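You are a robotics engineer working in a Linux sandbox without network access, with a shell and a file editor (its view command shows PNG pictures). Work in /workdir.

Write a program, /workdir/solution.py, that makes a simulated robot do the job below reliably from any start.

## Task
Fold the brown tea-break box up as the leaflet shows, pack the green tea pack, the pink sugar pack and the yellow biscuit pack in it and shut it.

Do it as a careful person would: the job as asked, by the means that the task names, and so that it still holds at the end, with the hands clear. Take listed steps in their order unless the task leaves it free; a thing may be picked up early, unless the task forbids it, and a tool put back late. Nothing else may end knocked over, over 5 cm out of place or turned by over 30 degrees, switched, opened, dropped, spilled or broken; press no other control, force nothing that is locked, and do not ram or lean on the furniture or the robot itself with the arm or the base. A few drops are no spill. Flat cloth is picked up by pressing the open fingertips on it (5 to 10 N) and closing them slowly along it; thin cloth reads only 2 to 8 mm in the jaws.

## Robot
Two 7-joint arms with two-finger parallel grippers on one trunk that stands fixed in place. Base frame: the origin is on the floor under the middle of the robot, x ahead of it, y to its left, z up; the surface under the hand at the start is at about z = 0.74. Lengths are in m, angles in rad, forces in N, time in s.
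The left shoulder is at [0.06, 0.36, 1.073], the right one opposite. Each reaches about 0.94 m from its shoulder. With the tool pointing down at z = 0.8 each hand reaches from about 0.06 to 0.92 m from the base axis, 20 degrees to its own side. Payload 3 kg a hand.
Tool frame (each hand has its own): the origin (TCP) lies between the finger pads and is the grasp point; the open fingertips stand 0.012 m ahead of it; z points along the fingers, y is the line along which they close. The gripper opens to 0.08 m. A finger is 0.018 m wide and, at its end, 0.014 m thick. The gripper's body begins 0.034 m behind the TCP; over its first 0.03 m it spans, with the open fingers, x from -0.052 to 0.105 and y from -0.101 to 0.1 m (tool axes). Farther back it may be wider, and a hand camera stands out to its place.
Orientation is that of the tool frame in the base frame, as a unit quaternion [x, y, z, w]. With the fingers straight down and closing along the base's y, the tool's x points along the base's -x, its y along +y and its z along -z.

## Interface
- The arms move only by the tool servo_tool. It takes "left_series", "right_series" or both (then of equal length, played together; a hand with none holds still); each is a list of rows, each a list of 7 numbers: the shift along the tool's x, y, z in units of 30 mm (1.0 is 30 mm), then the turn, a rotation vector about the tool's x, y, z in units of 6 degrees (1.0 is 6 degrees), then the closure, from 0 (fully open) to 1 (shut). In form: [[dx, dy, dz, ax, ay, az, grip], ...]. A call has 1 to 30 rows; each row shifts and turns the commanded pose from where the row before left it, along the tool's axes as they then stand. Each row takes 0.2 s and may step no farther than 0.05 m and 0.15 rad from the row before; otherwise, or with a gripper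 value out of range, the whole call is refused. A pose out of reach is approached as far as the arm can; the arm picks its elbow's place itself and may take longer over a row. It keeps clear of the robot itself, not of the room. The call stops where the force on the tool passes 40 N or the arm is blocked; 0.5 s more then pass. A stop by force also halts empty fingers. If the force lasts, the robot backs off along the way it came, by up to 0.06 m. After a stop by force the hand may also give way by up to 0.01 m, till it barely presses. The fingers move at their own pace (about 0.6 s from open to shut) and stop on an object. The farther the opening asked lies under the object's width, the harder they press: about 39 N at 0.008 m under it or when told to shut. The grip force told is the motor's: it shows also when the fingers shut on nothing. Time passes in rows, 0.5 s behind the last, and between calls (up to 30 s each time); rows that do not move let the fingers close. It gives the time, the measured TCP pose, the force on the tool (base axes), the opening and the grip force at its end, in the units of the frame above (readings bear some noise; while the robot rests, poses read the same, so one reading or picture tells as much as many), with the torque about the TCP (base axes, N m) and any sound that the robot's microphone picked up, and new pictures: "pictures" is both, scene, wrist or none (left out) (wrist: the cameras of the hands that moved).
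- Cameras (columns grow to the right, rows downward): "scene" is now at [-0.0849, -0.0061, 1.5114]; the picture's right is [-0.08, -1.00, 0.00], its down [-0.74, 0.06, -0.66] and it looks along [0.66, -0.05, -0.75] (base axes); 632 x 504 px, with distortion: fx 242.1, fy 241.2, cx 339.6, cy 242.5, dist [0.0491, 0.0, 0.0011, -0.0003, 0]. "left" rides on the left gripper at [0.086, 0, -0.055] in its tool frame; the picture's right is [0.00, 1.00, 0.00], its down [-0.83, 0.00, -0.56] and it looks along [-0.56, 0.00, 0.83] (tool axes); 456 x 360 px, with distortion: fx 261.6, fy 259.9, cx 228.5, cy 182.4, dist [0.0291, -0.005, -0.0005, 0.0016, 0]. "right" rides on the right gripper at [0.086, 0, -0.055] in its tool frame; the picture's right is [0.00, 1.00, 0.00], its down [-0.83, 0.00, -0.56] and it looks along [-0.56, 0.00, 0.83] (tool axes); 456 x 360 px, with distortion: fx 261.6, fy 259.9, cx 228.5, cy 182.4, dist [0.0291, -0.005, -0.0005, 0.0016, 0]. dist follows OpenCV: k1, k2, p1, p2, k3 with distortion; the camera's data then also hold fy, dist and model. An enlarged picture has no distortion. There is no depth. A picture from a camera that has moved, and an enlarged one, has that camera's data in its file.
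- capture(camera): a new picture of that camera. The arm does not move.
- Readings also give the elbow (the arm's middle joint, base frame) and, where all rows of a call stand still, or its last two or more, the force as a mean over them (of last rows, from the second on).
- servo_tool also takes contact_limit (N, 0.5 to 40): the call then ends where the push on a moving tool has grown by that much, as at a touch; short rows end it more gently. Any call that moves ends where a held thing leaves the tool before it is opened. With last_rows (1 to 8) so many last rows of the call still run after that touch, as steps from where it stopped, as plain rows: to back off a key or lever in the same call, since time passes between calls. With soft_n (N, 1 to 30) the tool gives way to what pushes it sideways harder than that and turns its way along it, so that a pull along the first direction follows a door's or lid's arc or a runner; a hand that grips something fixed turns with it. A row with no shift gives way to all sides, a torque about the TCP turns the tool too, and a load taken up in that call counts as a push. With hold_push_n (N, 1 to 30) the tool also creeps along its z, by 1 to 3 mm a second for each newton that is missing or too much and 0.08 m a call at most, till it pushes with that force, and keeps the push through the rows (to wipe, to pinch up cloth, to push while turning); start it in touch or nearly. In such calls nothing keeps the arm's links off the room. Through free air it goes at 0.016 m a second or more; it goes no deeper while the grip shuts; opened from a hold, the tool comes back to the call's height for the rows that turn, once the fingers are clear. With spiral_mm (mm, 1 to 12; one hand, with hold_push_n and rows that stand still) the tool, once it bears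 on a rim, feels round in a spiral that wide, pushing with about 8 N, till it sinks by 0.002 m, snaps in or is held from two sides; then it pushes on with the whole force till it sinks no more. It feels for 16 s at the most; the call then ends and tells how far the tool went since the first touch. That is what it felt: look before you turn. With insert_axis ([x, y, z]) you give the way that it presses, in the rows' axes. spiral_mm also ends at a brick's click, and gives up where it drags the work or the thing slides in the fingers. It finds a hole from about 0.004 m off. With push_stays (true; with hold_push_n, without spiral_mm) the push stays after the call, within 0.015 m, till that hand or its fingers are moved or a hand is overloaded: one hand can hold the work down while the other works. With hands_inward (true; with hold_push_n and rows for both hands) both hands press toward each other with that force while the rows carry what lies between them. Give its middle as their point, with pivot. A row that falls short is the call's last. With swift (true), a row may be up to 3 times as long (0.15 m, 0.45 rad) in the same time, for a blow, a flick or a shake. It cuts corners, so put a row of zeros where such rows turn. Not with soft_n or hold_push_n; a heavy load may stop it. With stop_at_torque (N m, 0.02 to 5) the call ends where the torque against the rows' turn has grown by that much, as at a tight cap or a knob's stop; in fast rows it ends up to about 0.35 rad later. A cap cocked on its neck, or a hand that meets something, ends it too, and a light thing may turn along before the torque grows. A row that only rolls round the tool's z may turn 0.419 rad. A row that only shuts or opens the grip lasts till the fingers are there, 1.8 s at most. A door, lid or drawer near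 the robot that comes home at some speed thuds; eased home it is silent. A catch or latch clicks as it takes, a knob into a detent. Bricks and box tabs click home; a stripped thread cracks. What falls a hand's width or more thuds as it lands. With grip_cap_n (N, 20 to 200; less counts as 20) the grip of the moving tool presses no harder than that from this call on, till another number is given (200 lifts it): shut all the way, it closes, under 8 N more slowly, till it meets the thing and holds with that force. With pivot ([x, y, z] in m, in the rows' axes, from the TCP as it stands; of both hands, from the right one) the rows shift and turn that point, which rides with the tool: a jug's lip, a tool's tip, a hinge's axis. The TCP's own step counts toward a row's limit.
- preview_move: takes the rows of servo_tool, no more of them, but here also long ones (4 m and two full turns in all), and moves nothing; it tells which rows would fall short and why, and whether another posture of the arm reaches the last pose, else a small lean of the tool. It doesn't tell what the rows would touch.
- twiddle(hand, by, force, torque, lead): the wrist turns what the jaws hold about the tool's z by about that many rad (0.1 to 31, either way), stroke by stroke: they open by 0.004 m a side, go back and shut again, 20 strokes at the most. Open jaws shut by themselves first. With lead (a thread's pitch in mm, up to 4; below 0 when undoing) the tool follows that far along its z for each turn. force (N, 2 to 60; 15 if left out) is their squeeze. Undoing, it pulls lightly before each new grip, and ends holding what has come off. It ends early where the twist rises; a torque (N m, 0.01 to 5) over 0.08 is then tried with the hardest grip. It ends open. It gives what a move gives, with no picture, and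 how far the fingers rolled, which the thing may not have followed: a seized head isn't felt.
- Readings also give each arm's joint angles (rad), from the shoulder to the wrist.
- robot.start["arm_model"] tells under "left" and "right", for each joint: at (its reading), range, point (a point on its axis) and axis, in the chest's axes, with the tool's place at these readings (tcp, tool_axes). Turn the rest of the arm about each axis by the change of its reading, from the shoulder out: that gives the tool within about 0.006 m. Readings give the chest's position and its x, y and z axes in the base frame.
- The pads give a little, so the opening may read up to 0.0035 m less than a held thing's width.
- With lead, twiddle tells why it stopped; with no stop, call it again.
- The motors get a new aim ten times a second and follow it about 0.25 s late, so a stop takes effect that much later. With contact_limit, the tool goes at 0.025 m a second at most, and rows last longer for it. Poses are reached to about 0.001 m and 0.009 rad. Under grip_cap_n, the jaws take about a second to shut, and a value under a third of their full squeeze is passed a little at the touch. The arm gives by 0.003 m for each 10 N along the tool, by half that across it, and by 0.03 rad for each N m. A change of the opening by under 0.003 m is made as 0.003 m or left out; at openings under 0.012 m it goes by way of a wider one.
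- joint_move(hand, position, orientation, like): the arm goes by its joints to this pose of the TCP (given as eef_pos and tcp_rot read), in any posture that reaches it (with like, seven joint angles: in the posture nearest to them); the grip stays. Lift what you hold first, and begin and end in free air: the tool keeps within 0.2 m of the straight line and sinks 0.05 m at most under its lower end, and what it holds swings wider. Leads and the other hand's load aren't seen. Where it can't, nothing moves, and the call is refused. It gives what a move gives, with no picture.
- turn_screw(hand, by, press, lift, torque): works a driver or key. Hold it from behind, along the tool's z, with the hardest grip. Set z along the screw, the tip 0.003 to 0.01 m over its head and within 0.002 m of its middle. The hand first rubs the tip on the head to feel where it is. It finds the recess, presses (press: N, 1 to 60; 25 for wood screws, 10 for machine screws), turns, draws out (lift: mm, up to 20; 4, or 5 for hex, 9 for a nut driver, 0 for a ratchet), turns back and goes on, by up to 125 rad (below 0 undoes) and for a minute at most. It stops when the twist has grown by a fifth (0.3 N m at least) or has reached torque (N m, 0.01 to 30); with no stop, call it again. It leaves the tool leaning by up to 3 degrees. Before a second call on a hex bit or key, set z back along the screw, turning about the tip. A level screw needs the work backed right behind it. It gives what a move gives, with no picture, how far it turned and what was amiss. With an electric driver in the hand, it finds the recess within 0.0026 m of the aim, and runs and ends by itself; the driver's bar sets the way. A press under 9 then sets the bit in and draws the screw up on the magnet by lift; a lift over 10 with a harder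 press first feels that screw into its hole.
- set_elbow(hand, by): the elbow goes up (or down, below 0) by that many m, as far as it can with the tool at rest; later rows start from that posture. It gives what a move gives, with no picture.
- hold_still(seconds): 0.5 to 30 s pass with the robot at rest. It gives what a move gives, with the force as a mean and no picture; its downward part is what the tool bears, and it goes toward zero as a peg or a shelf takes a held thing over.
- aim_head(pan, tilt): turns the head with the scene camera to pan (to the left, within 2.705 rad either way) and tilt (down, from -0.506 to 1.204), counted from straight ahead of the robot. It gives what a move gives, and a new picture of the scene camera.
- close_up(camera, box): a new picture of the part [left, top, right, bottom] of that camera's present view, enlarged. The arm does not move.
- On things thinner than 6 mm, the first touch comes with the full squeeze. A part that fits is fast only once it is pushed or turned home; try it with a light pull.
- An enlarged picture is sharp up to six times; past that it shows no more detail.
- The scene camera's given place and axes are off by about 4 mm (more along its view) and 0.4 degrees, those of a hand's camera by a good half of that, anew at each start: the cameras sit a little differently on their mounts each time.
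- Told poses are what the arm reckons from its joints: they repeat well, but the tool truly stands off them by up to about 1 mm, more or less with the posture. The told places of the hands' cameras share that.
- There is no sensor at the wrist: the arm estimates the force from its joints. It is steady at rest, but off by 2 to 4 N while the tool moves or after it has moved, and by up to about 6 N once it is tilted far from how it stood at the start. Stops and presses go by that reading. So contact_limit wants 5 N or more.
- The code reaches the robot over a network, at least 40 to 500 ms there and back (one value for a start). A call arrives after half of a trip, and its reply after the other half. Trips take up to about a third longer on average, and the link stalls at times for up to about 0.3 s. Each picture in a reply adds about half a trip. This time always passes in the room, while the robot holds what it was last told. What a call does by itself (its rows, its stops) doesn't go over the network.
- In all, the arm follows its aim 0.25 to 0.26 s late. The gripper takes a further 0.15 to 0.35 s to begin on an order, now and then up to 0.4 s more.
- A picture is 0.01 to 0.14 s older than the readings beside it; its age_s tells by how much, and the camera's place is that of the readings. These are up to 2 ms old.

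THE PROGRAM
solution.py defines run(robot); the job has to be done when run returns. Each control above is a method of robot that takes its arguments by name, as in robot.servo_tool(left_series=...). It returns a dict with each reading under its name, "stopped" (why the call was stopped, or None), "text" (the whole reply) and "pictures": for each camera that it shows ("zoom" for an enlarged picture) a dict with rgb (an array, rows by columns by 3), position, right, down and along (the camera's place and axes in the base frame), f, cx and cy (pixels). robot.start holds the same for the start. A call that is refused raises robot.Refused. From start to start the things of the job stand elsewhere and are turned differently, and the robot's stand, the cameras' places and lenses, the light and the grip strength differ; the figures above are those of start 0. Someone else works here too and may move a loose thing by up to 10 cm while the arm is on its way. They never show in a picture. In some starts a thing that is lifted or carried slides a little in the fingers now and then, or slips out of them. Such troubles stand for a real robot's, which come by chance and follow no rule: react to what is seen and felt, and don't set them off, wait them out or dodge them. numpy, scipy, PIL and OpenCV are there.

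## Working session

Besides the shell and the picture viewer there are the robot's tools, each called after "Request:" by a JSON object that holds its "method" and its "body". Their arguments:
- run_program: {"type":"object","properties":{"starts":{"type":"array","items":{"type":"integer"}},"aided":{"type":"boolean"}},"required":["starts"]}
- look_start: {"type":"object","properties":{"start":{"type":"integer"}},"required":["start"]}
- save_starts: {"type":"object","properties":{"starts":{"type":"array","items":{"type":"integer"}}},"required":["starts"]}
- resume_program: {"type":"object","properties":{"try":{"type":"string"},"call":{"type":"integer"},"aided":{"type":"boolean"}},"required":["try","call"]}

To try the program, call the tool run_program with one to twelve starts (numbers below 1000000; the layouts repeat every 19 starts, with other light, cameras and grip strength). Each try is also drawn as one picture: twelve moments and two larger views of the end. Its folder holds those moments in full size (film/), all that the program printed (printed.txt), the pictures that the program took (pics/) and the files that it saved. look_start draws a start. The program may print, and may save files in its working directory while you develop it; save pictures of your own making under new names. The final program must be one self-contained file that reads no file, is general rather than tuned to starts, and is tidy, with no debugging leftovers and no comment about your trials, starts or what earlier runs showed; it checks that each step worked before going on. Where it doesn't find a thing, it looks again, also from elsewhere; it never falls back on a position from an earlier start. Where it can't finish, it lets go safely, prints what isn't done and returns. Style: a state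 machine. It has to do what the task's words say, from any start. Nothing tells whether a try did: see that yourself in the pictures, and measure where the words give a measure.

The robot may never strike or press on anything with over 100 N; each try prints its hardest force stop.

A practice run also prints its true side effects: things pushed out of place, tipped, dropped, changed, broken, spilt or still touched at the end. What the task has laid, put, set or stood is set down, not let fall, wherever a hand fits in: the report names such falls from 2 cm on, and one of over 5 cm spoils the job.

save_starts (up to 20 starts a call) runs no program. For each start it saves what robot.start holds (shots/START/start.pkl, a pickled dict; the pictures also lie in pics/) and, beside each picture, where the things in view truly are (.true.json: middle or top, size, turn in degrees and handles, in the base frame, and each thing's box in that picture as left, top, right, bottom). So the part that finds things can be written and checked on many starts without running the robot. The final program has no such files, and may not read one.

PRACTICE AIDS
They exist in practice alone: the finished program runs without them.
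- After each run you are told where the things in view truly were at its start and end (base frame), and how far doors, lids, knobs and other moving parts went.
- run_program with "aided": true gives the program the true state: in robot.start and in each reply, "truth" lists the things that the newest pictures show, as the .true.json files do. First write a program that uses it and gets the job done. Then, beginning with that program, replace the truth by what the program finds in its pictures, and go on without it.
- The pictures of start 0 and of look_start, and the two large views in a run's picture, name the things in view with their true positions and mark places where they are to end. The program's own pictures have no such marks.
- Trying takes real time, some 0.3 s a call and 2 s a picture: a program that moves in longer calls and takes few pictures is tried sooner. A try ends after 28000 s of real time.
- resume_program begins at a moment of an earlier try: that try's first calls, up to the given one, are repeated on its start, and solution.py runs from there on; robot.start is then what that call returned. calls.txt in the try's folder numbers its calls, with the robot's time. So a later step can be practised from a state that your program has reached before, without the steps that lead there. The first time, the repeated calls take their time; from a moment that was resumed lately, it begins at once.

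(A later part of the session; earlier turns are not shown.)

Request:
{"method": "run_program", "body": {"starts": [151,152,153,154,155,156,157,158,159,160,161,162]}}

```text
start 151: the program ran to its end; ended at 140 s after 87 calls; force stops 0; side effects: none; picture: runs/115_start151/film.png
truly, at the start (base frame, m): brown tea-break box middle [0.567, 0.023, 0.741], turned -106.0 degrees; green tea pack middle [0.753, 0.263, 0.749], turned -86.0 degrees; brown tea-break box inside top [0.571, 0.022, 0.743], turned -106.0 degrees; pink sugar pack middle [0.767, -0.322, 0.748], turned 16.0 degrees; yellow biscuit pack middle [0.54, -0.338, 0.749], turned 170.0 degrees; brown tea-break box right inner wall middle [0.512, -0.174, 0.741], turned to 0.0 degrees (shut 90.0, open 0.0); brown tea-break box right wall top middle [0.521, -0.141, 0.741], turned to 0.0 degrees (shut 90.0, open 0.0); brown tea-break box right outer wall middle [0.53, -0.107, 0.741], turned to -0.0 degrees (shut 90.0, open 0.0); brown tea-break box left front ear middle [0.515, 0.169, 0.741], turned to -0.0 degrees (shut 90.0, open 0.0); brown tea-break box right back ear middle [0.619, -0.123, 0.741], turned to 0.0 degrees (shut 90.0, open 0.0); brown tea-break box right front ear middle [0.447, -0.074, 0.741], turned to -0.0 degrees (shut 90.0, open 0.0); brown tea-break box left wall top middle [0.613, 0.187, 0.741], turned to 0.0 degrees (shut 90.0, open 0.0); brown tea-break box left outer wall middle [0.603, 0.153, 0.741], turned to -0.0 degrees (shut 90.0, open 0.0); brown tea-break box left inner wall middle [0.622, 0.22, 0.741], turned to 0.0 degrees (shut 90.0, open 0.0); brown tea-break box right lid wing middle [0.709, -0.137, 0.741], turned to 0.0 degrees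 (shut 90.0, open 0.0); brown tea-break box front wall middle [0.48, 0.047, 0.741], turned to 0.0 degrees (shut 90.0, open 0.0)
truly, at the end (base frame, m): brown tea-break box middle [0.523, 0.26, 0.742], turned -91.0 degrees; green tea pack middle [0.729, 0.396, 0.749], turned -79.0 degrees; brown tea-break box inside top [0.527, 0.26, 0.743], turned -91.0 degrees; pink sugar pack middle [0.767, -0.322, 0.748], turned 16.0 degrees; yellow biscuit pack middle [0.54, -0.338, 0.749], turned 170.0 degrees; brown tea-break box left front ear middle [0.454, 0.387, 0.769], turned to -0.1 degrees (shut 90.0, open 0.0); brown tea-break box left outer wall middle [0.525, 0.395, 0.742], turned to 0.2 degrees (shut 90.0, open 0.0); brown tea-break box front wall middle [0.452, 0.261, 0.77], turned to 67.1 degrees (shut 90.0, open 0.0); brown tea-break box left wall top middle [0.525, 0.43, 0.742], turned to -0.6 degrees (shut 90.0, open 0.0); brown tea-break box left inner wall middle [0.525, 0.464, 0.741], turned to -0.5 degrees (shut 90.0, open 0.0); brown tea-break box left back ear middle [0.613, 0.385, 0.746], turned to -0.1 degrees (shut 90.0, open 0.0); brown tea-break box back wall middle [0.613, 0.259, 0.746], turned to 8.3 degrees (shut 90.0, open 0.0); brown tea-break box left lid wing middle [0.703, 0.373, 0.759], turned to 1.4 degrees (shut 90.0, open 0.0); brown tea-break box right front ear middle [0.451, 0.135, 0.769], turned to -0.1 degrees (shut 90.0, open 0.0); brown tea-break box lid middle [0.701, 0.258, 0.759], turned to -0.1 degrees (shut 90.0, open 0.0); brown tea-break box right outer wall middle [0.521, 0.125, 0.742], turned to 0.5 degrees (shut 90.0, open 0.0)
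truly, parts that move: brown tea-break box right inner wall turns from 90 (shut) to 0 (open) degrees: 0 at the start, 0 to 0 on the way, -0 at the end; brown tea-break box right wall top turns from 90 (shut) to 0 (open) degrees: 0 at the start, 0 to 0 on the way, -0 at the end; brown tea-break box right outer wall turns from 90 (shut) to 0 (open) degrees: -0 at the start, -0 to 2.6 on the way, 0.5 at the end; brown tea-break box left front ear turns from 90 (shut) to 0 (open) degrees: -0 at the start, -0.1 to -0 on the way, -0.1 at the end; brown tea-break box right back ear turns from 90 (shut) to 0 (open) degrees: 0 at the start, 0 to 0.1 on the way, 0.1 at the end; brown tea-break box right front ear turns from 90 (shut) to 0 (open) degrees: -0 at the start, -0.1 to -0 on the way, -0.1 at the end; brown tea-break box left wall top turns from 90 (shut) to 0 (open) degrees: 0 at the start, -0.6 to 0 on the way, -0.6 at the end; brown tea-break box left outer wall turns from 90 (shut) to 0 (open) degrees: -0 at the start, -0 to 2.4 on the way, 0.2 at the end
Trying to turn the blank square: the box is not seen clearly.
Trying to turn the blank square: the box is not seen clearly.
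Trying to turn the blank square: the box is not seen clearly.
Trying to turn the blank square: the box is not seen clearly.
Trying to turn the blank square: the box is not seen clearly.
Not done: turn the blank square; fold the back wall up; fold the four ears in; roll the side walls over the ears till they click; lay the three packs in the box; fold the lid's wings and tuck flap; shut the lid

start 152: the program ran to its end; ended at 848 s after 425 calls; force stops 0; side effects: none; picture: runs/115_start152/film.png
truly, at the start (base frame, m): brown tea-break box middle [0.573, 0.054, 0.741], turned -91.0 degrees; green tea pack middle [0.779, 0.272, 0.749], turned 152.0 degrees; brown tea-break box inside top [0.577, 0.054, 0.743], turned -91.0 degrees; pink sugar pack middle [0.674, -0.353, 0.748], turned 28.0 degrees; yellow biscuit pack middle [0.517, -0.256, 0.749], turned -128.0 degrees; brown tea-break box left inner wall middle [0.576, 0.258, 0.741], turned to 0.0 degrees (shut 90.0, open 0.0); brown tea-break box left wall top middle [0.576, 0.224, 0.741], turned to 0.0 degrees (shut 90.0, open 0.0); brown tea-break box left outer wall middle [0.575, 0.189, 0.741], turned to -0.0 degrees (shut 90.0, open 0.0); brown tea-break box left back ear middle [0.664, 0.179, 0.741], turned to 0.0 degrees (shut 90.0, open 0.0); brown tea-break box left front ear middle [0.486, 0.181, 0.741], turned to -0.0 degrees (shut 90.0, open 0.0); brown tea-break box left lid wing middle [0.755, 0.166, 0.741], turned to 0.0 degrees (shut 90.0, open 0.0); brown tea-break box back wall middle [0.664, 0.052, 0.741], turned to -0.0 degrees (shut 90.0, open 0.0); brown tea-break box front wall middle [0.483, 0.055, 0.741], turned to 0.0 degrees (shut 90.0, open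 0.0); brown tea-break box lid middle [0.752, 0.051, 0.741], turned to -0.0 degrees (shut 90.0, open 0.0); cup sign middle [0.766, 0.515, 0.795], turned -90.0 degrees; thumb nut middle [0.675, 0.52, 0.747], turned -90.0 degrees
truly, at the end (base frame, m): brown tea-break box middle [0.525, 0.0, 0.741], turned -90.0 degrees; thumb nut middle [0.675, 0.52, 0.747], turned -90.0 degrees; brown tea-break box left wall top middle [0.525, 0.1, 0.805], turned to 83.7 degrees (shut 90.0, open 0.0); brown tea-break box right wall top middle [0.525, -0.1, 0.805], turned to 81.8 degrees (shut 90.0, open 0.0); brown tea-break box left front ear middle [0.492, 0.1, 0.772], turned to 89.5 degrees (shut 90.0, open 0.0); brown tea-break box right front ear middle [0.492, -0.1, 0.772], turned to 89.5 degrees (shut 90.0, open 0.0); brown tea-break box left outer wall middle [0.525, 0.104, 0.773], turned to 89.6 degrees (shut 90.0, open 0.0); brown tea-break box right outer wall middle [0.525, -0.103, 0.773], turned to 89.6 degrees (shut 90.0, open 0.0); brown tea-break box left inner wall middle [0.525, 0.097, 0.774], turned to 95.6 degrees (shut 90.0, open 0.0); brown tea-break box right inner wall middle [0.525, -0.096, 0.774], turned to 97.5 degrees (shut 90.0, open 0.0); brown tea-break box left lid wing middle [0.526, 0.093, 0.779], turned to 89.1 degrees (shut 90.0, open 0.0); brown tea-break box right lid wing middle [0.526, -0.092, 0.779], turned to 89.1 degrees (shut 90.0, open 0.0); thumb nut middle [0.675, 0.6, 0.747], turned -90.0 degrees; brown tea-break box lid middle [0.526, 0.0, 0.802], turned to 91.5 degrees (shut 90.0, open 0.0); brown tea-break box front wall middle [0.466, 0.0, 0.773], turned to 89.3 degrees (shut 90.0, open 0.0)
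truly, parts that move: brown tea-break box left inner wall turns from 90 (shut) to 0 (open) degrees: 0 at the start, -0.1 to 111.3 on the way, 95.6 at the end; brown tea-break box left wall top turns from 90 (shut) to 0 (open) degrees: 0 at the start, -0.7 to 97.8 on the way, 83.7 at the end; brown tea-break box left outer wall turns from 90 (shut) to 0 (open) degrees: -0 at the start, -1.5 to 90.4 on the way, 89.6 at the end; brown tea-break box left back ear turns from 90 (shut) to 0 (open) degrees: 0 at the start, -66.1 to 147.6 on the way, 89.5 at the end; brown tea-break box left front ear turns from 90 (shut) to 0 (open) degrees: -0 at the start, -0 to 153.4 on the way, 89.5 at the end; brown tea-break box left lid wing turns from 90 (shut) to 0 (open) degrees: 0 at the start, 0 to 143.6 on the way, 89.1 at the end; brown tea-break box back wall turns from 90 (shut) to 0 (open) degrees: -0 at the start, -0 to 158.5 on the way, 90.8 at the end; brown tea-break box front wall turns from 90 (shut) to 0 (open) degrees: 0 at the start, 0 to 119.2 on the way, 89.3 at the end
The box is folded, packed and shut.

start 153: the program ran to its end; ended at 809 s after 466 calls; force stops 0; side effects: none; picture: runs/115_start153/film.png
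truly, at the start (base frame, m): brown tea-break box middle [0.456, 0.022, 0.741], turned -88.0 degrees; green tea pack middle [0.764, 0.262, 0.749], turned 165.0 degrees; brown tea-break box inside top [0.46, 0.022, 0.743], turned -88.0 degrees; pink sugar pack middle [0.527, -0.311, 0.748], turned -104.0 degrees; yellow biscuit pack middle [0.62, -0.225, 0.749], turned 92.0 degrees; brown tea-break box left lid wing middle [0.633, 0.142, 0.741], turned to 0.0 degrees (shut 90.0, open 0.0); brown tea-break box left back ear middle [0.541, 0.15, 0.741], turned to 0.0 degrees (shut 90.0, open 0.0); brown tea-break box right inner wall middle [0.462, -0.182, 0.741], turned to 0.0 degrees (shut 90.0, open 0.0); brown tea-break box right wall top middle [0.461, -0.148, 0.741], turned to 0.0 degrees (shut 90.0, open 0.0); brown tea-break box left wall top middle [0.451, 0.191, 0.741], turned to 0.0 degrees (shut 90.0, open 0.0); brown tea-break box left inner wall middle [0.45, 0.226, 0.741], turned to 0.0 degrees (shut 90.0, open 0.0); brown tea-break box left outer wall middle [0.452, 0.157, 0.741], turned to -0.0 degrees (shut 90.0, open 0.0); brown tea-break box right back ear middle [0.549, -0.102, 0.741], turned to 0.0 degrees (shut 90.0, open 0.0); brown tea-break box right outer wall middle [0.46, -0.113, 0.741], turned to -0.0 degrees (shut 90.0, open 0.0); brown tea-break box lid middle [0.635, 0.027, 0.741], turned to -0.0 degrees (shut 90.0, open 0.0); brown tea-break box back wall middle [0.547, 0.024, 0.741], turned to -0.0 degrees (shut 90.0, open 0.0)
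truly, at the end (base frame, m): brown tea-break box middle [0.527, 0.002, 0.741], turned -91.0 degrees; thumb nut middle [0.575, 0.52, 0.747], turned -90.0 degrees; cup sign middle [0.666, 0.515, 0.795], turned -90.0 degrees; thumb nut middle [0.575, 0.6, 0.747], turned -90.0 degrees; brown tea-break box left wall top middle [0.528, 0.102, 0.805], turned to 81.3 degrees (shut 90.0, open 0.0); brown tea-break box right wall top middle [0.526, -0.098, 0.805], turned to 82.2 degrees (shut 90.0, open 0.0); brown tea-break box left front ear middle [0.495, 0.102, 0.772], turned to 89.5 degrees (shut 90.0, open 0.0); brown tea-break box left outer wall middle [0.528, 0.105, 0.773], turned to 89.6 degrees (shut 90.0, open 0.0); brown tea-break box right outer wall middle [0.526, -0.102, 0.773], turned to 89.6 degrees (shut 90.0, open 0.0); brown tea-break box left inner wall middle [0.528, 0.098, 0.775], turned to 98.0 degrees (shut 90.0, open 0.0); brown tea-break box left lid wing middle [0.529, 0.094, 0.779], turned to 89.1 degrees (shut 90.0, open 0.0); brown tea-break box right inner wall middle [0.526, -0.095, 0.774], turned to 97.0 degrees (shut 90.0, open 0.0); brown tea-break box right lid wing middle [0.527, -0.091, 0.779], turned to 89.1 degrees (shut 90.0, open 0.0); strainer middle [0.665, 0.615, 0.752], turned -90.0 degrees; brown tea-break box lid middle [0.528, 0.002, 0.802], turned to 91.4 degrees (shut 90.0, open 0.0); brown tea-break box front wall middle [0.468, 0.002, 0.773], turned to 89.3 degrees (shut 90.0, open 0.0)
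truly, parts that move: brown tea-break box left lid wing turns from 90 (shut) to 0 (open) degrees: 0 at the start, 0 to 141.8 on the way, 89.1 at the end; brown tea-break box left back ear turns from 90 (shut) to 0 (open) degrees: 0 at the start, -69.9 to 142.2 on the way, 89.5 at the end; brown tea-break box right inner wall turns from 90 (shut) to 0 (open) degrees: 0 at the start, 0 to 110.1 on the way, 97 at the end; brown tea-break box right wall top turns from 90 (shut) to 0 (open) degrees: 0 at the start, 0 to 99 on the way, 82.2 at the end; brown tea-break box left wall top turns from 90 (shut) to 0 (open) degrees: 0 at the start, -0.7 to 98.5 on the way, 81.3 at the end; brown tea-break box left inner wall turns from 90 (shut) to 0 (open) degrees: 0 at the start, -0.1 to 109.1 on the way, 98 at the end; brown tea-break box left outer wall turns from 90 (shut) to 0 (open) degrees: -0 at the start, -1.4 to 90.3 on the way, 89.6 at the end; brown tea-break box right back ear turns from 90 (shut) to 0 (open) degrees: 0 at the start, -69.9 to 144.1 on the way, 89.5 at the end
Trying to make room for folding: the fingers came down on the yellow pack.
Trying to lay the three packs in the box: the green pack slipped out of the fingers.
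The box is folded, packed and shut.

start 154: the program ran to its end; ended at 938 s after 457 calls; force stops 1, the hardest at 40 N; side effects: none; picture: runs/115_start154/film.png
truly, at the start (base frame, m): brown tea-break box middle [0.526, -0.035, 0.741], turned 116.0 degrees; green tea pack middle [0.789, 0.237, 0.749], turned 81.0 degrees; brown tea-break box inside top [0.522, -0.037, 0.743], turned 116.0 degrees; pink sugar pack middle [0.643, -0.342, 0.748], turned 58.0 degrees; yellow biscuit pack middle [0.472, -0.311, 0.749], turned 63.0 degrees; brown tea-break box left lid wing middle [0.414, -0.217, 0.741], turned to 0.0 degrees (shut 90.0, open 0.0); brown tea-break box left back ear middle [0.5, -0.187, 0.741], turned to 0.0 degrees (shut 90.0, open 0.0); brown tea-break box right front ear middle [0.551, 0.117, 0.741], turned to -0.0 degrees (shut 90.0, open 0.0); brown tea-break box left inner wall middle [0.615, -0.219, 0.741], turned to 0.0 degrees (shut 90.0, open 0.0); brown tea-break box right wall top middle [0.451, 0.118, 0.741], turned to 0.0 degrees (shut 90.0, open 0.0); brown tea-break box left wall top middle [0.6, -0.188, 0.741], turned to 0.0 degrees (shut 90.0, open 0.0); brown tea-break box right inner wall middle [0.437, 0.149, 0.741], turned to 0.0 degrees (shut 90.0, open 0.0); brown tea-break box right outer wall middle [0.467, 0.087, 0.741], turned to -0.0 degrees (shut 90.0, open 0.0); brown tea-break box left outer wall middle [0.584, -0.156, 0.741], turned to -0.0 degrees (shut 90.0, open 0.0); brown tea-break box lid middle [0.364, -0.113, 0.741], turned to -0.0 degrees (shut 90.0, open 0.0); brown tea-break box tuck flap middle [0.287, -0.15, 0.741], turned to -0.0 degrees (shut 90.0, open 0.0)
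truly, at the end (base frame, m): brown tea-break box middle [0.526, 0.002, 0.741], turned -91.0 degrees; thumb nut middle [0.575, 0.42, 0.747], turned -90.0 degrees; thumb nut middle [0.575, 0.5, 0.747], turned -90.0 degrees; cup sign middle [0.666, 0.415, 0.795], turned -90.0 degrees; strainer middle [0.665, 0.515, 0.752], turned -90.0 degrees; brown tea-break box left wall top middle [0.527, 0.102, 0.805], turned to 82.6 degrees (shut 90.0, open 0.0); brown tea-break box right wall top middle [0.525, -0.099, 0.805], turned to 81.2 degrees (shut 90.0, open 0.0); brown tea-break box left outer wall middle [0.527, 0.105, 0.773], turned to 89.6 degrees (shut 90.0, open 0.0); drain funnel middle [0.765, 0.415, 0.778], turned -90.0 degrees; brown tea-break box right outer wall middle [0.525, -0.102, 0.773], turned to 89.6 degrees (shut 90.0, open 0.0); brown tea-break box left inner wall middle [0.527, 0.098, 0.774], turned to 96.7 degrees (shut 90.0, open 0.0); brown tea-break box left lid wing middle [0.528, 0.094, 0.779], turned to 89.1 degrees (shut 90.0, open 0.0); brown tea-break box right inner wall middle [0.525, -0.095, 0.775], turned to 98.1 degrees (shut 90.0, open 0.0); brown tea-break box right lid wing middle [0.526, -0.091, 0.779], turned to 89.1 degrees (shut 90.0, open 0.0); top plate middle [0.595, 0.75, 0.761], turned -90.0 degrees; brown tea-break box lid middle [0.526, 0.002, 0.802], turned to 91.4 degrees (shut 90.0, open 0.0)
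truly, parts that move: brown tea-break box left lid wing turns from 90 (shut) to 0 (open) degrees: 0 at the start, 0 to 145.6 on the way, 89.1 at the end; brown tea-break box left back ear turns from 90 (shut) to 0 (open) degrees: 0 at the start, -72.9 to 149.8 on the way, 89.5 at the end; brown tea-break box right front ear turns from 90 (shut) to 0 (open) degrees: -0 at the start, -0 to 148.7 on the way, 89.5 at the end; brown tea-break box left inner wall turns from 90 (shut) to 0 (open) degrees: 0 at the start, -0.3 to 110.4 on the way, 96.7 at the end; brown tea-break box right wall top turns from 90 (shut) to 0 (open) degrees: 0 at the start, -0.2 to 98.1 on the way, 81.2 at the end; brown tea-break box left wall top turns from 90 (shut) to 0 (open) degrees: 0 at the start, -0.6 to 98.7 on the way, 82.6 at the end; brown tea-break box right inner wall turns from 90 (shut) to 0 (open) degrees: 0 at the start, -0.1 to 109.6 on the way, 98.1 at the end; brown tea-break box right outer wall turns from 90 (shut) to 0 (open) degrees: -0 at the start, -1.5 to 90.4 on the way, 89.6 at the end
Trying to lay the three packs in the box: the green pack slipped out of the fingers.
The box is folded, packed and shut.

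start 155: the program ran to its end; ended at 799 s after 423 calls; force stops 1, the hardest at 40 N; side effects: none; picture: runs/115_start155/film.png
truly, at the start (base frame, m): brown tea-break box middle [0.419, -0.13, 0.741], turned -73.0 degrees; green tea pack middle [0.444, 0.196, 0.749], turned -1.0 degrees; brown tea-break box inside top [0.423, -0.129, 0.743], turned -73.0 degrees; pink sugar pack middle [0.538, -0.447, 0.748], turned 158.0 degrees; yellow biscuit pack middle [0.374, -0.449, 0.749], turned 27.0 degrees; brown tea-break box left back ear middle [0.468, 0.017, 0.741], turned to 0.0 degrees (shut 90.0, open 0.0); brown tea-break box left lid wing middle [0.559, 0.032, 0.741], turned to 0.0 degrees (shut 90.0, open 0.0); brown tea-break box left outer wall middle [0.38, 0.0, 0.741], turned to -0.0 degrees (shut 90.0, open 0.0); brown tea-break box left wall top middle [0.371, 0.033, 0.741], turned to 0.0 degrees (shut 90.0, open 0.0); brown tea-break box left inner wall middle [0.361, 0.066, 0.741], turned to 0.0 degrees (shut 90.0, open 0.0); brown tea-break box back wall middle [0.506, -0.104, 0.741], turned to -0.0 degrees (shut 90.0, open 0.0); brown tea-break box lid middle [0.591, -0.079, 0.741], turned to -0.0 degrees (shut 90.0, open 0.0); brown tea-break box left front ear middle [0.297, -0.034, 0.741], turned to -0.0 degrees (shut 90.0, open 0.0); brown tea-break box right inner wall middle [0.477, -0.325, 0.741], turned to 0.0 degrees (shut 90.0, open 0.0); brown tea-break box tuck flap middle [0.673, -0.054, 0.741], turned to -0.0 degrees (shut 90.0, open 0.0); brown tea-break box right wall top middle [0.467, -0.293, 0.741], turned to 0.0 degrees (shut 90.0, open 0.0)
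truly, at the end (base frame, m): brown tea-break box middle [0.524, 0.0, 0.741], turned -90.0 degrees; thumb nut middle [0.525, 0.42, 0.747], turned -90.0 degrees; cup sign middle [0.616, 0.415, 0.795], turned -90.0 degrees; thumb nut middle [0.525, 0.5, 0.747], turned -90.0 degrees; strainer middle [0.615, 0.515, 0.752], turned -90.0 degrees; drain funnel middle [0.715, 0.415, 0.778], turned -90.0 degrees; drain bottle middle [0.715, 0.515, 0.8], turned -90.0 degrees; brown tea-break box left wall top middle [0.524, 0.1, 0.805], turned to 85.3 degrees (shut 90.0, open 0.0); brown tea-break box right wall top middle [0.523, -0.1, 0.805], turned to 80.8 degrees (shut 90.0, open 0.0); brown tea-break box left outer wall middle [0.524, 0.104, 0.773], turned to 89.6 degrees (shut 90.0, open 0.0); brown tea-break box right outer wall middle [0.523, -0.103, 0.773], turned to 89.6 degrees (shut 90.0, open 0.0); brown tea-break box left inner wall middle [0.524, 0.097, 0.774], turned to 94.0 degrees (shut 90.0, open 0.0); brown tea-break box right inner wall middle [0.523, -0.096, 0.775], turned to 98.4 degrees (shut 90.0, open 0.0); brown tea-break box left lid wing middle [0.525, 0.093, 0.779], turned to 89.1 degrees (shut 90.0, open 0.0); brown tea-break box right lid wing middle [0.524, -0.092, 0.779], turned to 89.1 degrees (shut 90.0, open 0.0); top plate middle [0.545, 0.75, 0.761], turned -90.0 degrees
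truly, parts that move: brown tea-break box left back ear turns from 90 (shut) to 0 (open) degrees: 0 at the start, -69.7 to 149.2 on the way, 89.5 at the end; brown tea-break box left lid wing turns from 90 (shut) to 0 (open) degrees: 0 at the start, 0 to 143.8 on the way, 89.1 at the end; brown tea-break box left outer wall turns from 90 (shut) to 0 (open) degrees: -0 at the start, -1.3 to 90.4 on the way, 89.6 at the end; brown tea-break box left wall top turns from 90 (shut) to 0 (open) degrees: 0 at the start, -0.7 to 98 on the way, 85.3 at the end; brown tea-break box left inner wall turns from 90 (shut) to 0 (open) degrees: 0 at the start, -0.1 to 102.4 on the way, 94 at the end; brown tea-break box back wall turns from 90 (shut) to 0 (open) degrees: -0 at the start, -0 to 159.6 on the way, 90.8 at the end; brown tea-break box lid turns from 90 (shut) to 0 (open) degrees: -0 at the start, -26.9 to 91.5 on the way, 91.5 at the end; brown tea-break box left front ear turns from 90 (shut) to 0 (open) degrees: -0 at the start, -0 to 147.3 on the way, 89.5 at the end
The box is folded, packed and shut.

start 156: the program ran to its end; ended at 857 s after 420 calls; force stops 0; side effects: none; picture: runs/115_start156/film.png
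truly, at the start (base frame, m): brown tea-break box middle [0.442, -0.062, 0.741], turned -64.0 degrees; green tea pack middle [0.605, 0.24, 0.749], turned 82.0 degrees; brown tea-break box inside top [0.446, -0.061, 0.743], turned -64.0 degrees; pink sugar pack middle [0.526, -0.414, 0.748], turned 31.0 degrees; yellow biscuit pack middle [0.403, -0.355, 0.749], turned -42.0 degrees; brown tea-break box left lid wing middle [0.554, 0.12, 0.741], turned to 0.0 degrees (shut 90.0, open 0.0); brown tea-break box lid middle [0.604, 0.015, 0.741], turned to -0.0 degrees (shut 90.0, open 0.0); brown tea-break box left back ear middle [0.468, 0.09, 0.741], turned to 0.0 degrees (shut 90.0, open 0.0); brown tea-break box back wall middle [0.524, -0.023, 0.741], turned to -0.0 degrees (shut 90.0, open 0.0); brown tea-break box tuck flap middle [0.681, 0.052, 0.741], turned to -0.0 degrees (shut 90.0, open 0.0); brown tea-break box right inner wall middle [0.531, -0.246, 0.741], turned to 0.0 degrees (shut 90.0, open 0.0); brown tea-break box left outer wall middle [0.384, 0.059, 0.741], turned to -0.0 degrees (shut 90.0, open 0.0); brown tea-break box right front ear middle [0.416, -0.215, 0.741], turned to -0.0 degrees (shut 90.0, open 0.0); brown tea-break box right wall top middle [0.516, -0.216, 0.741], turned to 0.0 degrees (shut 90.0, open 0.0); brown tea-break box left wall top middle [0.369, 0.091, 0.741], turned to 0.0 degrees (shut 90.0, open 0.0); brown tea-break box right lid wing middle [0.654, -0.088, 0.741], turned to 0.0 degrees (shut 90.0, open 0.0)
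truly, at the end (base frame, m): brown tea-break box middle [0.523, 0.0, 0.741], turned -90.0 degrees; thumb nut middle [0.525, 0.47, 0.747], turned -90.0 degrees; cup sign middle [0.616, 0.465, 0.795], turned -90.0 degrees; thumb nut middle [0.525, 0.55, 0.747], turned -90.0 degrees; strainer middle [0.615, 0.565, 0.752], turned -90.0 degrees; brown tea-break box left wall top middle [0.524, 0.1, 0.805], turned to 83.0 degrees (shut 90.0, open 0.0); brown tea-break box right wall top middle [0.523, -0.1, 0.805], turned to 81.0 degrees (shut 90.0, open 0.0); drain bottle middle [0.715, 0.565, 0.8], turned -90.0 degrees; brown tea-break box left front ear middle [0.491, 0.101, 0.772], turned to 89.5 degrees (shut 90.0, open 0.0); brown tea-break box left outer wall middle [0.524, 0.104, 0.773], turned to 89.6 degrees (shut 90.0, open 0.0); brown tea-break box right outer wall middle [0.523, -0.103, 0.773], turned to 89.6 degrees (shut 90.0, open 0.0); brown tea-break box left inner wall middle [0.524, 0.097, 0.774], turned to 96.3 degrees (shut 90.0, open 0.0); brown tea-break box left lid wing middle [0.524, 0.093, 0.779], turned to 89.1 degrees (shut 90.0, open 0.0); brown tea-break box right inner wall middle [0.523, -0.096, 0.775], turned to 98.2 degrees (shut 90.0, open 0.0); brown tea-break box right lid wing middle [0.523, -0.092, 0.779], turned to 89.1 degrees (shut 90.0, open 0.0); brown tea-break box lid middle [0.524, 0.0, 0.802], turned to 91.1 degrees (shut 90.0, open 0.0)
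truly, parts that move: brown tea-break box left lid wing turns from 90 (shut) to 0 (open) degrees: 0 at the start, 0 to 143.3 on the way, 89.1 at the end; brown tea-break box lid turns from 90 (shut) to 0 (open) degrees: -0 at the start, -26 to 91.1 on the way, 91.1 at the end; brown tea-break box left back ear turns from 90 (shut) to 0 (open) degrees: 0 at the start, -74.1 to 149.7 on the way, 89.5 at the end; brown tea-break box back wall turns from 90 (shut) to 0 (open) degrees: -0 at the start, -0 to 161 on the way, 91.2 at the end; brown tea-break box tuck flap turns from 90 (shut) to 0 (open) degrees: -0 at the start, -0.5 to 117.3 on the way, 88.5 at the end; brown tea-break box right inner wall turns from 90 (shut) to 0 (open) degrees: 0 at the start, 0 to 109 on the way, 98.2 at the end; brown tea-break box left outer wall turns from 90 (shut) to 0 (open) degrees: -0 at the start, -1.2 to 90.4 on the way, 89.6 at the end; brown tea-break box right front ear turns from 90 (shut) to 0 (open) degrees: -0 at the start, -0 to 146.9 on the way, 89.5 at the end
The box is folded, packed and shut.

start 157: the program ran to its end; ended at 848 s after 437 calls; force stops 0; side effects: none; picture: runs/115_start157/film.png
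truly, at the start (base frame, m): brown tea-break box middle [0.421, -0.01, 0.741], turned -57.0 degrees; green tea pack middle [0.688, 0.282, 0.749], turned 126.0 degrees; brown tea-break box inside top [0.425, -0.007, 0.743], turned -57.0 degrees; pink sugar pack middle [0.599, -0.285, 0.748], turned 155.0 degrees; yellow biscuit pack middle [0.361, -0.294, 0.749], turned -59.0 degrees; brown tea-break box tuck flap middle [0.644, 0.134, 0.741], turned to -0.0 degrees (shut 90.0, open 0.0); brown tea-break box lid middle [0.572, 0.088, 0.741], turned to -0.0 degrees (shut 90.0, open 0.0); brown tea-break box left lid wing middle [0.51, 0.185, 0.741], turned to 0.0 degrees (shut 90.0, open 0.0); brown tea-break box right inner wall middle [0.532, -0.181, 0.741], turned to 0.0 degrees (shut 90.0, open 0.0); brown tea-break box back wall middle [0.497, 0.04, 0.741], turned to -0.0 degrees (shut 90.0, open 0.0); brown tea-break box left back ear middle [0.428, 0.145, 0.741], turned to 0.0 degrees (shut 90.0, open 0.0); brown tea-break box right wall top middle [0.514, -0.152, 0.741], turned to 0.0 degrees (shut 90.0, open 0.0); brown tea-break box right lid wing middle [0.635, -0.009, 0.741], turned to 0.0 degrees (shut 90.0, open 0.0); brown tea-break box right outer wall middle [0.495, -0.123, 0.741], turned to -0.0 degrees (shut 90.0, open 0.0); brown tea-break box right front ear middle [0.415, -0.164, 0.741], turned to -0.0 degrees (shut 90.0, open 0.0); brown tea-break box right back ear middle [0.565, -0.067, 0.741], turned to 0.0 degrees (shut 90.0, open 0.0)
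truly, at the end (base frame, m): brown tea-break box middle [0.526, 0.001, 0.741], turned -91.0 degrees; thumb nut middle [0.525, 0.47, 0.747], turned -90.0 degrees; cup sign middle [0.616, 0.465, 0.795], turned -90.0 degrees; thumb nut middle [0.525, 0.55, 0.747], turned -90.0 degrees; strainer middle [0.615, 0.565, 0.752], turned -90.0 degrees; brown tea-break box left wall top middle [0.527, 0.101, 0.805], turned to 82.4 degrees (shut 90.0, open 0.0); brown tea-break box right wall top middle [0.524, -0.099, 0.805], turned to 81.0 degrees (shut 90.0, open 0.0); drain bottle middle [0.715, 0.565, 0.8], turned -90.0 degrees; brown tea-break box left front ear middle [0.494, 0.101, 0.772], turned to 89.5 degrees (shut 90.0, open 0.0); brown tea-break box left outer wall middle [0.527, 0.104, 0.773], turned to 89.6 degrees (shut 90.0, open 0.0); brown tea-break box right outer wall middle [0.524, -0.103, 0.773], turned to 89.6 degrees (shut 90.0, open 0.0); brown tea-break box left inner wall middle [0.527, 0.097, 0.774], turned to 96.9 degrees (shut 90.0, open 0.0); brown tea-break box right inner wall middle [0.524, -0.096, 0.775], turned to 98.2 degrees (shut 90.0, open 0.0); brown tea-break box left lid wing middle [0.528, 0.093, 0.779], turned to 89.1 degrees (shut 90.0, open 0.0); brown tea-break box right lid wing middle [0.525, -0.092, 0.779], turned to 89.1 degrees (shut 90.0, open 0.0); brown tea-break box lid middle [0.526, 0.001, 0.802], turned to 91.5 degrees (shut 90.0, open 0.0)
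truly, parts that move: brown tea-break box tuck flap turns from 90 (shut) to 0 (open) degrees: -0 at the start, -2.7 to 118 on the way, 88.1 at the end; brown tea-break box lid turns from 90 (shut) to 0 (open) degrees: -0 at the start, -25.9 to 91.5 on the way, 91.5 at the end; brown tea-break box left lid wing turns from 90 (shut) to 0 (open) degrees: 0 at the start, 0 to 141.8 on the way, 89.1 at the end; brown tea-break box right inner wall turns from 90 (shut) to 0 (open) degrees: 0 at the start, 0 to 110.3 on the way, 98.2 at the end; brown tea-break box back wall turns from 90 (shut) to 0 (open) degrees: -0 at the start, -0 to 159.4 on the way, 90.8 at the end; brown tea-break box left back ear turns from 90 (shut) to 0 (open) degrees: 0 at the start, -69.2 to 147.3 on the way, 89.5 at the end; brown tea-break box right wall top turns from 90 (shut) to 0 (open) degrees: 0 at the start, 0 to 98.3 on the way, 81 at the end; brown tea-break box right lid wing turns from 90 (shut) to 0 (open) degrees: 0 at the start, 0 to 143.1 on the way, 89.1 at the end
Trying to lay the three packs in the box: the pink pack was moved.
The box is folded, packed and shut.

start 158: the program ran to its end; ended at 781 s after 397 calls; force stops 1, the hardest at 40 N; side effects: none; picture: runs/115_start158/film.png
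truly, at the start (base frame, m): brown tea-break box middle [0.394, -0.004, 0.741], turned -85.0 degrees; green tea pack middle [0.71, 0.245, 0.749], turned -83.0 degrees; brown tea-break box inside top [0.398, -0.004, 0.743], turned -85.0 degrees; pink sugar pack middle [0.711, -0.276, 0.748], turned 158.0 degrees; yellow biscuit pack middle [0.508, -0.4, 0.749], turned 91.0 degrees; brown tea-break box left lid wing middle [0.563, 0.126, 0.741], turned to 0.0 degrees (shut 90.0, open 0.0); brown tea-break box lid middle [0.572, 0.011, 0.741], turned to -0.0 degrees (shut 90.0, open 0.0); brown tea-break box left back ear middle [0.471, 0.129, 0.741], turned to 0.0 degrees (shut 90.0, open 0.0); brown tea-break box right inner wall middle [0.412, -0.208, 0.741], turned to 0.0 degrees (shut 90.0, open 0.0); brown tea-break box tuck flap middle [0.657, 0.019, 0.741], turned to -0.0 degrees (shut 90.0, open 0.0); brown tea-break box right wall top middle [0.409, -0.174, 0.741], turned to 0.0 degrees (shut 90.0, open 0.0); brown tea-break box back wall middle [0.484, 0.004, 0.741], turned to -0.0 degrees (shut 90.0, open 0.0); brown tea-break box right outer wall middle [0.405, -0.139, 0.741], turned to -0.0 degrees (shut 90.0, open 0.0); brown tea-break box right back ear middle [0.494, -0.122, 0.741], turned to 0.0 degrees (shut 90.0, open 0.0); brown tea-break box left outer wall middle [0.382, 0.13, 0.741], turned to -0.0 degrees (shut 90.0, open 0.0); brown tea-break box left wall top middle [0.379, 0.165, 0.741], turned to 0.0 degrees (shut 90.0, open 0.0)
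truly, at the end (base frame, m): brown tea-break box middle [0.525, 0.0, 0.741], turned -91.0 degrees; thumb nut middle [0.525, 0.52, 0.747], turned -90.0 degrees; cup sign middle [0.616, 0.515, 0.795], turned -90.0 degrees; thumb nut middle [0.525, 0.6, 0.747], turned -90.0 degrees; brown tea-break box right wall top middle [0.523, -0.1, 0.805], turned to 84.4 degrees (shut 90.0, open 0.0); brown tea-break box left wall top middle [0.527, 0.1, 0.805], turned to 80.7 degrees (shut 90.0, open 0.0); strainer middle [0.615, 0.615, 0.752], turned -90.0 degrees; brown tea-break box right outer wall middle [0.523, -0.103, 0.773], turned to 89.6 degrees (shut 90.0, open 0.0); brown tea-break box left outer wall middle [0.527, 0.104, 0.773], turned to 89.6 degrees (shut 90.0, open 0.0); brown tea-break box right inner wall middle [0.523, -0.096, 0.774], turned to 94.9 degrees (shut 90.0, open 0.0); brown tea-break box left inner wall middle [0.527, 0.097, 0.775], turned to 98.6 degrees (shut 90.0, open 0.0); brown tea-break box right lid wing middle [0.524, -0.092, 0.779], turned to 89.1 degrees (shut 90.0, open 0.0); brown tea-break box left lid wing middle [0.528, 0.092, 0.779], turned to 89.1 degrees (shut 90.0, open 0.0); drain bottle middle [0.715, 0.615, 0.8], turned -90.0 degrees; brown tea-break box lid middle [0.526, 0.0, 0.802], turned to 91.4 degrees (shut 90.0, open 0.0); brown tea-break box front wall middle [0.466, 0.001, 0.773], turned to 89.4 degrees (shut 90.0, open 0.0)
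truly, parts that move: brown tea-break box left lid wing turns from 90 (shut) to 0 (open) degrees: 0 at the start, 0 to 143.6 on the way, 89.1 at the end; brown tea-break box lid turns from 90 (shut) to 0 (open) degrees: -0 at the start, -26.5 to 91.4 on the way, 91.4 at the end; brown tea-break box left back ear turns from 90 (shut) to 0 (open) degrees: 0 at the start, -74.4 to 148.4 on the way, 89.5 at the end; brown tea-break box right inner wall turns from 90 (shut) to 0 (open) degrees: 0 at the start, 0 to 100.8 on the way, 94.9 at the end; brown tea-break box tuck flap turns from 90 (shut) to 0 (open) degrees: -0 at the start, -0 to 117.1 on the way, 88.2 at the end; brown tea-break box right wall top turns from 90 (shut) to 0 (open) degrees: 0 at the start, 0 to 98.7 on the way, 84.4 at the end; brown tea-break box back wall turns from 90 (shut) to 0 (open) degrees: -0 at the start, -0 to 161.1 on the way, 90.9 at the end; brown tea-break box right outer wall turns from 90 (shut) to 0 (open) degrees: -0 at the start, -1.8 to 90.4 on the way, 89.6 at the end
The box is folded, packed and shut.

start 159: the program ran to its end; ended at 787 s after 437 calls; force stops 0; side effects: none; picture: runs/115_start159/film.png
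truly, at the start (base frame, m): brown tea-break box middle [0.403, -0.091, 0.741], turned -91.0 degrees; green tea pack middle [0.505, 0.258, 0.749], turned 9.0 degrees; brown tea-break box inside top [0.407, -0.091, 0.743], turned -91.0 degrees; pink sugar pack middle [0.535, -0.33, 0.748], turned -87.0 degrees; yellow biscuit pack middle [0.377, -0.51, 0.749], turned -22.0 degrees; brown tea-break box right inner wall middle [0.401, -0.295, 0.741], turned to 0.0 degrees (shut 90.0, open 0.0); brown tea-break box right wall top middle [0.401, -0.261, 0.741], turned to 0.0 degrees (shut 90.0, open 0.0); brown tea-break box right outer wall middle [0.401, -0.226, 0.741], turned to -0.0 degrees (shut 90.0, open 0.0); brown tea-break box right back ear middle [0.491, -0.219, 0.741], turned to 0.0 degrees (shut 90.0, open 0.0); brown tea-break box right front ear middle [0.312, -0.216, 0.741], turned to -0.0 degrees (shut 90.0, open 0.0); brown tea-break box left lid wing middle [0.585, 0.022, 0.741], turned to 0.0 degrees (shut 90.0, open 0.0); brown tea-break box left back ear middle [0.494, 0.034, 0.741], turned to 0.0 degrees (shut 90.0, open 0.0); brown tea-break box right lid wing middle [0.582, -0.209, 0.741], turned to 0.0 degrees (shut 90.0, open 0.0); brown tea-break box left inner wall middle [0.406, 0.113, 0.741], turned to 0.0 degrees (shut 90.0, open 0.0); brown tea-break box left wall top middle [0.405, 0.079, 0.741], turned to 0.0 degrees (shut 90.0, open 0.0); box leaflet middle [0.808, -0.053, 0.873], turned -87.0 degrees
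truly, at the end (base frame, m): brown tea-break box middle [0.483, 0.0, 0.741], turned -91.0 degrees; cup sign middle [0.566, 0.415, 0.795], turned -90.0 degrees; thumb nut middle [0.475, 0.42, 0.747], turned -90.0 degrees; thumb nut middle [0.475, 0.5, 0.747], turned -90.0 degrees; strainer middle [0.565, 0.515, 0.752], turned -90.0 degrees; drain funnel middle [0.665, 0.415, 0.778], turned -90.0 degrees; drain bottle middle [0.665, 0.515, 0.8], turned -90.0 degrees; brown tea-break box left wall top middle [0.484, 0.1, 0.805], turned to 81.0 degrees (shut 90.0, open 0.0); brown tea-break box right wall top middle [0.483, -0.1, 0.805], turned to 85.2 degrees (shut 90.0, open 0.0); brown tea-break box left outer wall middle [0.484, 0.104, 0.773], turned to 89.6 degrees (shut 90.0, open 0.0); brown tea-break box right outer wall middle [0.483, -0.103, 0.773], turned to 89.6 degrees (shut 90.0, open 0.0); brown tea-break box left front ear middle [0.451, 0.101, 0.772], turned to 89.5 degrees (shut 90.0, open 0.0); brown tea-break box left inner wall middle [0.484, 0.097, 0.775], turned to 98.3 degrees (shut 90.0, open 0.0); brown tea-break box right inner wall middle [0.483, -0.096, 0.774], turned to 94.1 degrees (shut 90.0, open 0.0); brown tea-break box left lid wing middle [0.485, 0.092, 0.779], turned to 89.1 degrees (shut 90.0, open 0.0); brown tea-break box right lid wing middle [0.484, -0.092, 0.779], turned to 89.1 degrees (shut 90.0, open 0.0)
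truly, parts that move: brown tea-break box right inner wall turns from 90 (shut) to 0 (open) degrees: 0 at the start, 0 to 106.9 on the way, 94.1 at the end; brown tea-break box right wall top turns from 90 (shut) to 0 (open) degrees: 0 at the start, 0 to 98.7 on the way, 85.2 at the end; brown tea-break box right outer wall turns from 90 (shut) to 0 (open) degrees: -0 at the start, -1.7 to 90.4 on the way, 89.6 at the end; brown tea-break box right back ear turns from 90 (shut) to 0 (open) degrees: 0 at the start, -70.2 to 143.8 on the way, 89.5 at the end; brown tea-break box right front ear turns from 90 (shut) to 0 (open) degrees: -0 at the start, -0 to 154.2 on the way, 89.5 at the end; brown tea-break box left lid wing turns from 90 (shut) to 0 (open) degrees: 0 at the start, 0 to 141.4 on the way, 89.1 at the end; brown tea-break box left back ear turns from 90 (shut) to 0 (open) degrees: 0 at the start, -70.2 to 141.5 on the way, 89.5 at the end; brown tea-break box right lid wing turns from 90 (shut) to 0 (open) degrees: 0 at the start, 0 to 143.1 on the way, 89.1 at the end
The box is folded, packed and shut.

start 160: the program ran to its end; ended at 902 s after 452 calls; force stops 1, the hardest at 40 N; side effects: none; picture: runs/115_start160/film.png
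truly, at the start (base frame, m): brown tea-break box middle [0.397, -0.17, 0.741], turned -88.0 degrees; green tea pack middle [0.555, 0.179, 0.749], turned -20.0 degrees; brown tea-break box inside top [0.401, -0.17, 0.743], turned -88.0 degrees; pink sugar pack middle [0.61, -0.404, 0.748], turned -106.0 degrees; yellow biscuit pack middle [0.432, -0.49, 0.749], turned -113.0 degrees; brown tea-break box right inner wall middle [0.404, -0.374, 0.741], turned to 0.0 degrees (shut 90.0, open 0.0); brown tea-break box right wall top middle [0.403, -0.34, 0.741], turned to 0.0 degrees (shut 90.0, open 0.0); brown tea-break box right outer wall middle [0.402, -0.305, 0.741], turned to -0.0 degrees (shut 90.0, open 0.0); brown tea-break box right front ear middle [0.312, -0.299, 0.741], turned to -0.0 degrees (shut 90.0, open 0.0); brown tea-break box right back ear middle [0.491, -0.292, 0.741], turned to 0.0 degrees (shut 90.0, open 0.0); brown tea-break box left back ear middle [0.481, -0.04, 0.741], turned to 0.0 degrees (shut 90.0, open 0.0); brown tea-break box left lid wing middle [0.572, -0.048, 0.741], turned to 0.0 degrees (shut 90.0, open 0.0); brown tea-break box left outer wall middle [0.391, -0.035, 0.741], turned to -0.0 degrees (shut 90.0, open 0.0); brown tea-break box left wall top middle [0.39, 0.0, 0.741], turned to 0.0 degrees (shut 90.0, open 0.0); brown tea-break box back wall middle [0.487, -0.166, 0.741], turned to -0.0 degrees (shut 90.0, open 0.0); brown tea-break box left inner wall middle [0.389, 0.034, 0.741], turned to 0.0 degrees (shut 90.0, open 0.0)
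truly, at the end (base frame, m): brown tea-break box middle [0.526, -0.001, 0.741], turned -91.0 degrees; thumb nut middle [0.525, 0.42, 0.747], turned -90.0 degrees; cup sign middle [0.616, 0.415, 0.795], turned -90.0 degrees; thumb nut middle [0.525, 0.5, 0.747], turned -90.0 degrees; strainer middle [0.615, 0.515, 0.752], turned -90.0 degrees; drain funnel middle [0.715, 0.415, 0.778], turned -90.0 degrees; drain bottle middle [0.715, 0.515, 0.8], turned -90.0 degrees; brown tea-break box right wall top middle [0.525, -0.102, 0.805], turned to 85.1 degrees (shut 90.0, open 0.0); brown tea-break box left wall top middle [0.528, 0.099, 0.805], turned to 81.4 degrees (shut 90.0, open 0.0); brown tea-break box left front ear middle [0.495, 0.099, 0.772], turned to 89.5 degrees (shut 90.0, open 0.0); brown tea-break box right outer wall middle [0.525, -0.105, 0.773], turned to 89.6 degrees (shut 90.0, open 0.0); brown tea-break box left outer wall middle [0.528, 0.102, 0.773], turned to 89.6 degrees (shut 90.0, open 0.0); brown tea-break box right inner wall middle [0.525, -0.098, 0.774], turned to 94.2 degrees (shut 90.0, open 0.0); brown tea-break box right lid wing middle [0.526, -0.094, 0.779], turned to 89.1 degrees (shut 90.0, open 0.0); brown tea-break box left inner wall middle [0.528, 0.095, 0.775], turned to 97.9 degrees (shut 90.0, open 0.0); brown tea-break box left lid wing middle [0.529, 0.091, 0.779], turned to 89.1 degrees (shut 90.0, open 0.0)
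truly, parts that move: brown tea-break box right inner wall turns from 90 (shut) to 0 (open) degrees: 0 at the start, 0 to 110 on the way, 94.2 at the end; brown tea-break box right wall top turns from 90 (shut) to 0 (open) degrees: 0 at the start, 0 to 99 on the way, 85.1 at the end; brown tea-break box right outer wall turns from 90 (shut) to 0 (open) degrees: -0 at the start, -1.2 to 90.4 on the way, 89.6 at the end; brown tea-break box right front ear turns from 90 (shut) to 0 (open) degrees: -0 at the start, -0 to 147 on the way, 89.5 at the end; brown tea-break box right back ear turns from 90 (shut) to 0 (open) degrees: 0 at the start, -74.9 to 148 on the way, 89.5 at the end; brown tea-break box left back ear turns from 90 (shut) to 0 (open) degrees: 0 at the start, -74.9 to 147.9 on the way, 89.5 at the end; brown tea-break box left lid wing turns from 90 (shut) to 0 (open) degrees: 0 at the start, 0 to 141.2 on the way, 89.1 at the end; brown tea-break box left outer wall turns from 90 (shut) to 0 (open) degrees: -0 at the start, -1.6 to 90.4 on the way, 89.6 at the end
Trying to shut the lid: stopped in row 3 (right hand): the held thing left the tool; the commanded pose is now the measured one.
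The box is folded, packed and shut.

start 161: the program ran to its end; ended at 801 s after 423 calls; force stops 0; side effects: none; picture: runs/115_start161/film.png
truly, at the start (base frame, m): brown tea-break box middle [0.465, 0.035, 0.741], turned -118.0 degrees; green tea pack middle [0.514, 0.337, 0.749], turned 45.0 degrees; brown tea-break box inside top [0.468, 0.033, 0.743], turned -118.0 degrees; pink sugar pack middle [0.681, -0.284, 0.748], turned 160.0 degrees; yellow biscuit pack middle [0.434, -0.364, 0.749], turned 32.0 degrees; brown tea-break box left inner wall middle [0.562, 0.214, 0.741], turned to 0.0 degrees (shut 90.0, open 0.0); brown tea-break box left wall top middle [0.546, 0.184, 0.741], turned to 0.0 degrees (shut 90.0, open 0.0); brown tea-break box left back ear middle [0.603, 0.103, 0.741], turned to 0.0 degrees (shut 90.0, open 0.0); brown tea-break box left outer wall middle [0.529, 0.154, 0.741], turned to -0.0 degrees (shut 90.0, open 0.0); brown tea-break box right lid wing middle [0.569, -0.152, 0.741], turned to 0.0 degrees (shut 90.0, open 0.0); brown tea-break box left lid wing middle [0.678, 0.051, 0.741], turned to 0.0 degrees (shut 90.0, open 0.0); brown tea-break box left front ear middle [0.446, 0.188, 0.741], turned to -0.0 degrees (shut 90.0, open 0.0); brown tea-break box right back ear middle [0.483, -0.119, 0.741], turned to 0.0 degrees (shut 90.0, open 0.0); brown tea-break box back wall middle [0.545, -0.008, 0.741], turned to -0.0 degrees (shut 90.0, open 0.0); brown tea-break box tuck flap middle [0.698, -0.091, 0.741], turned to -0.0 degrees (shut 90.0, open 0.0); brown tea-break box right inner wall middle [0.368, -0.145, 0.741], turned to 0.0 degrees (shut 90.0, open 0.0)
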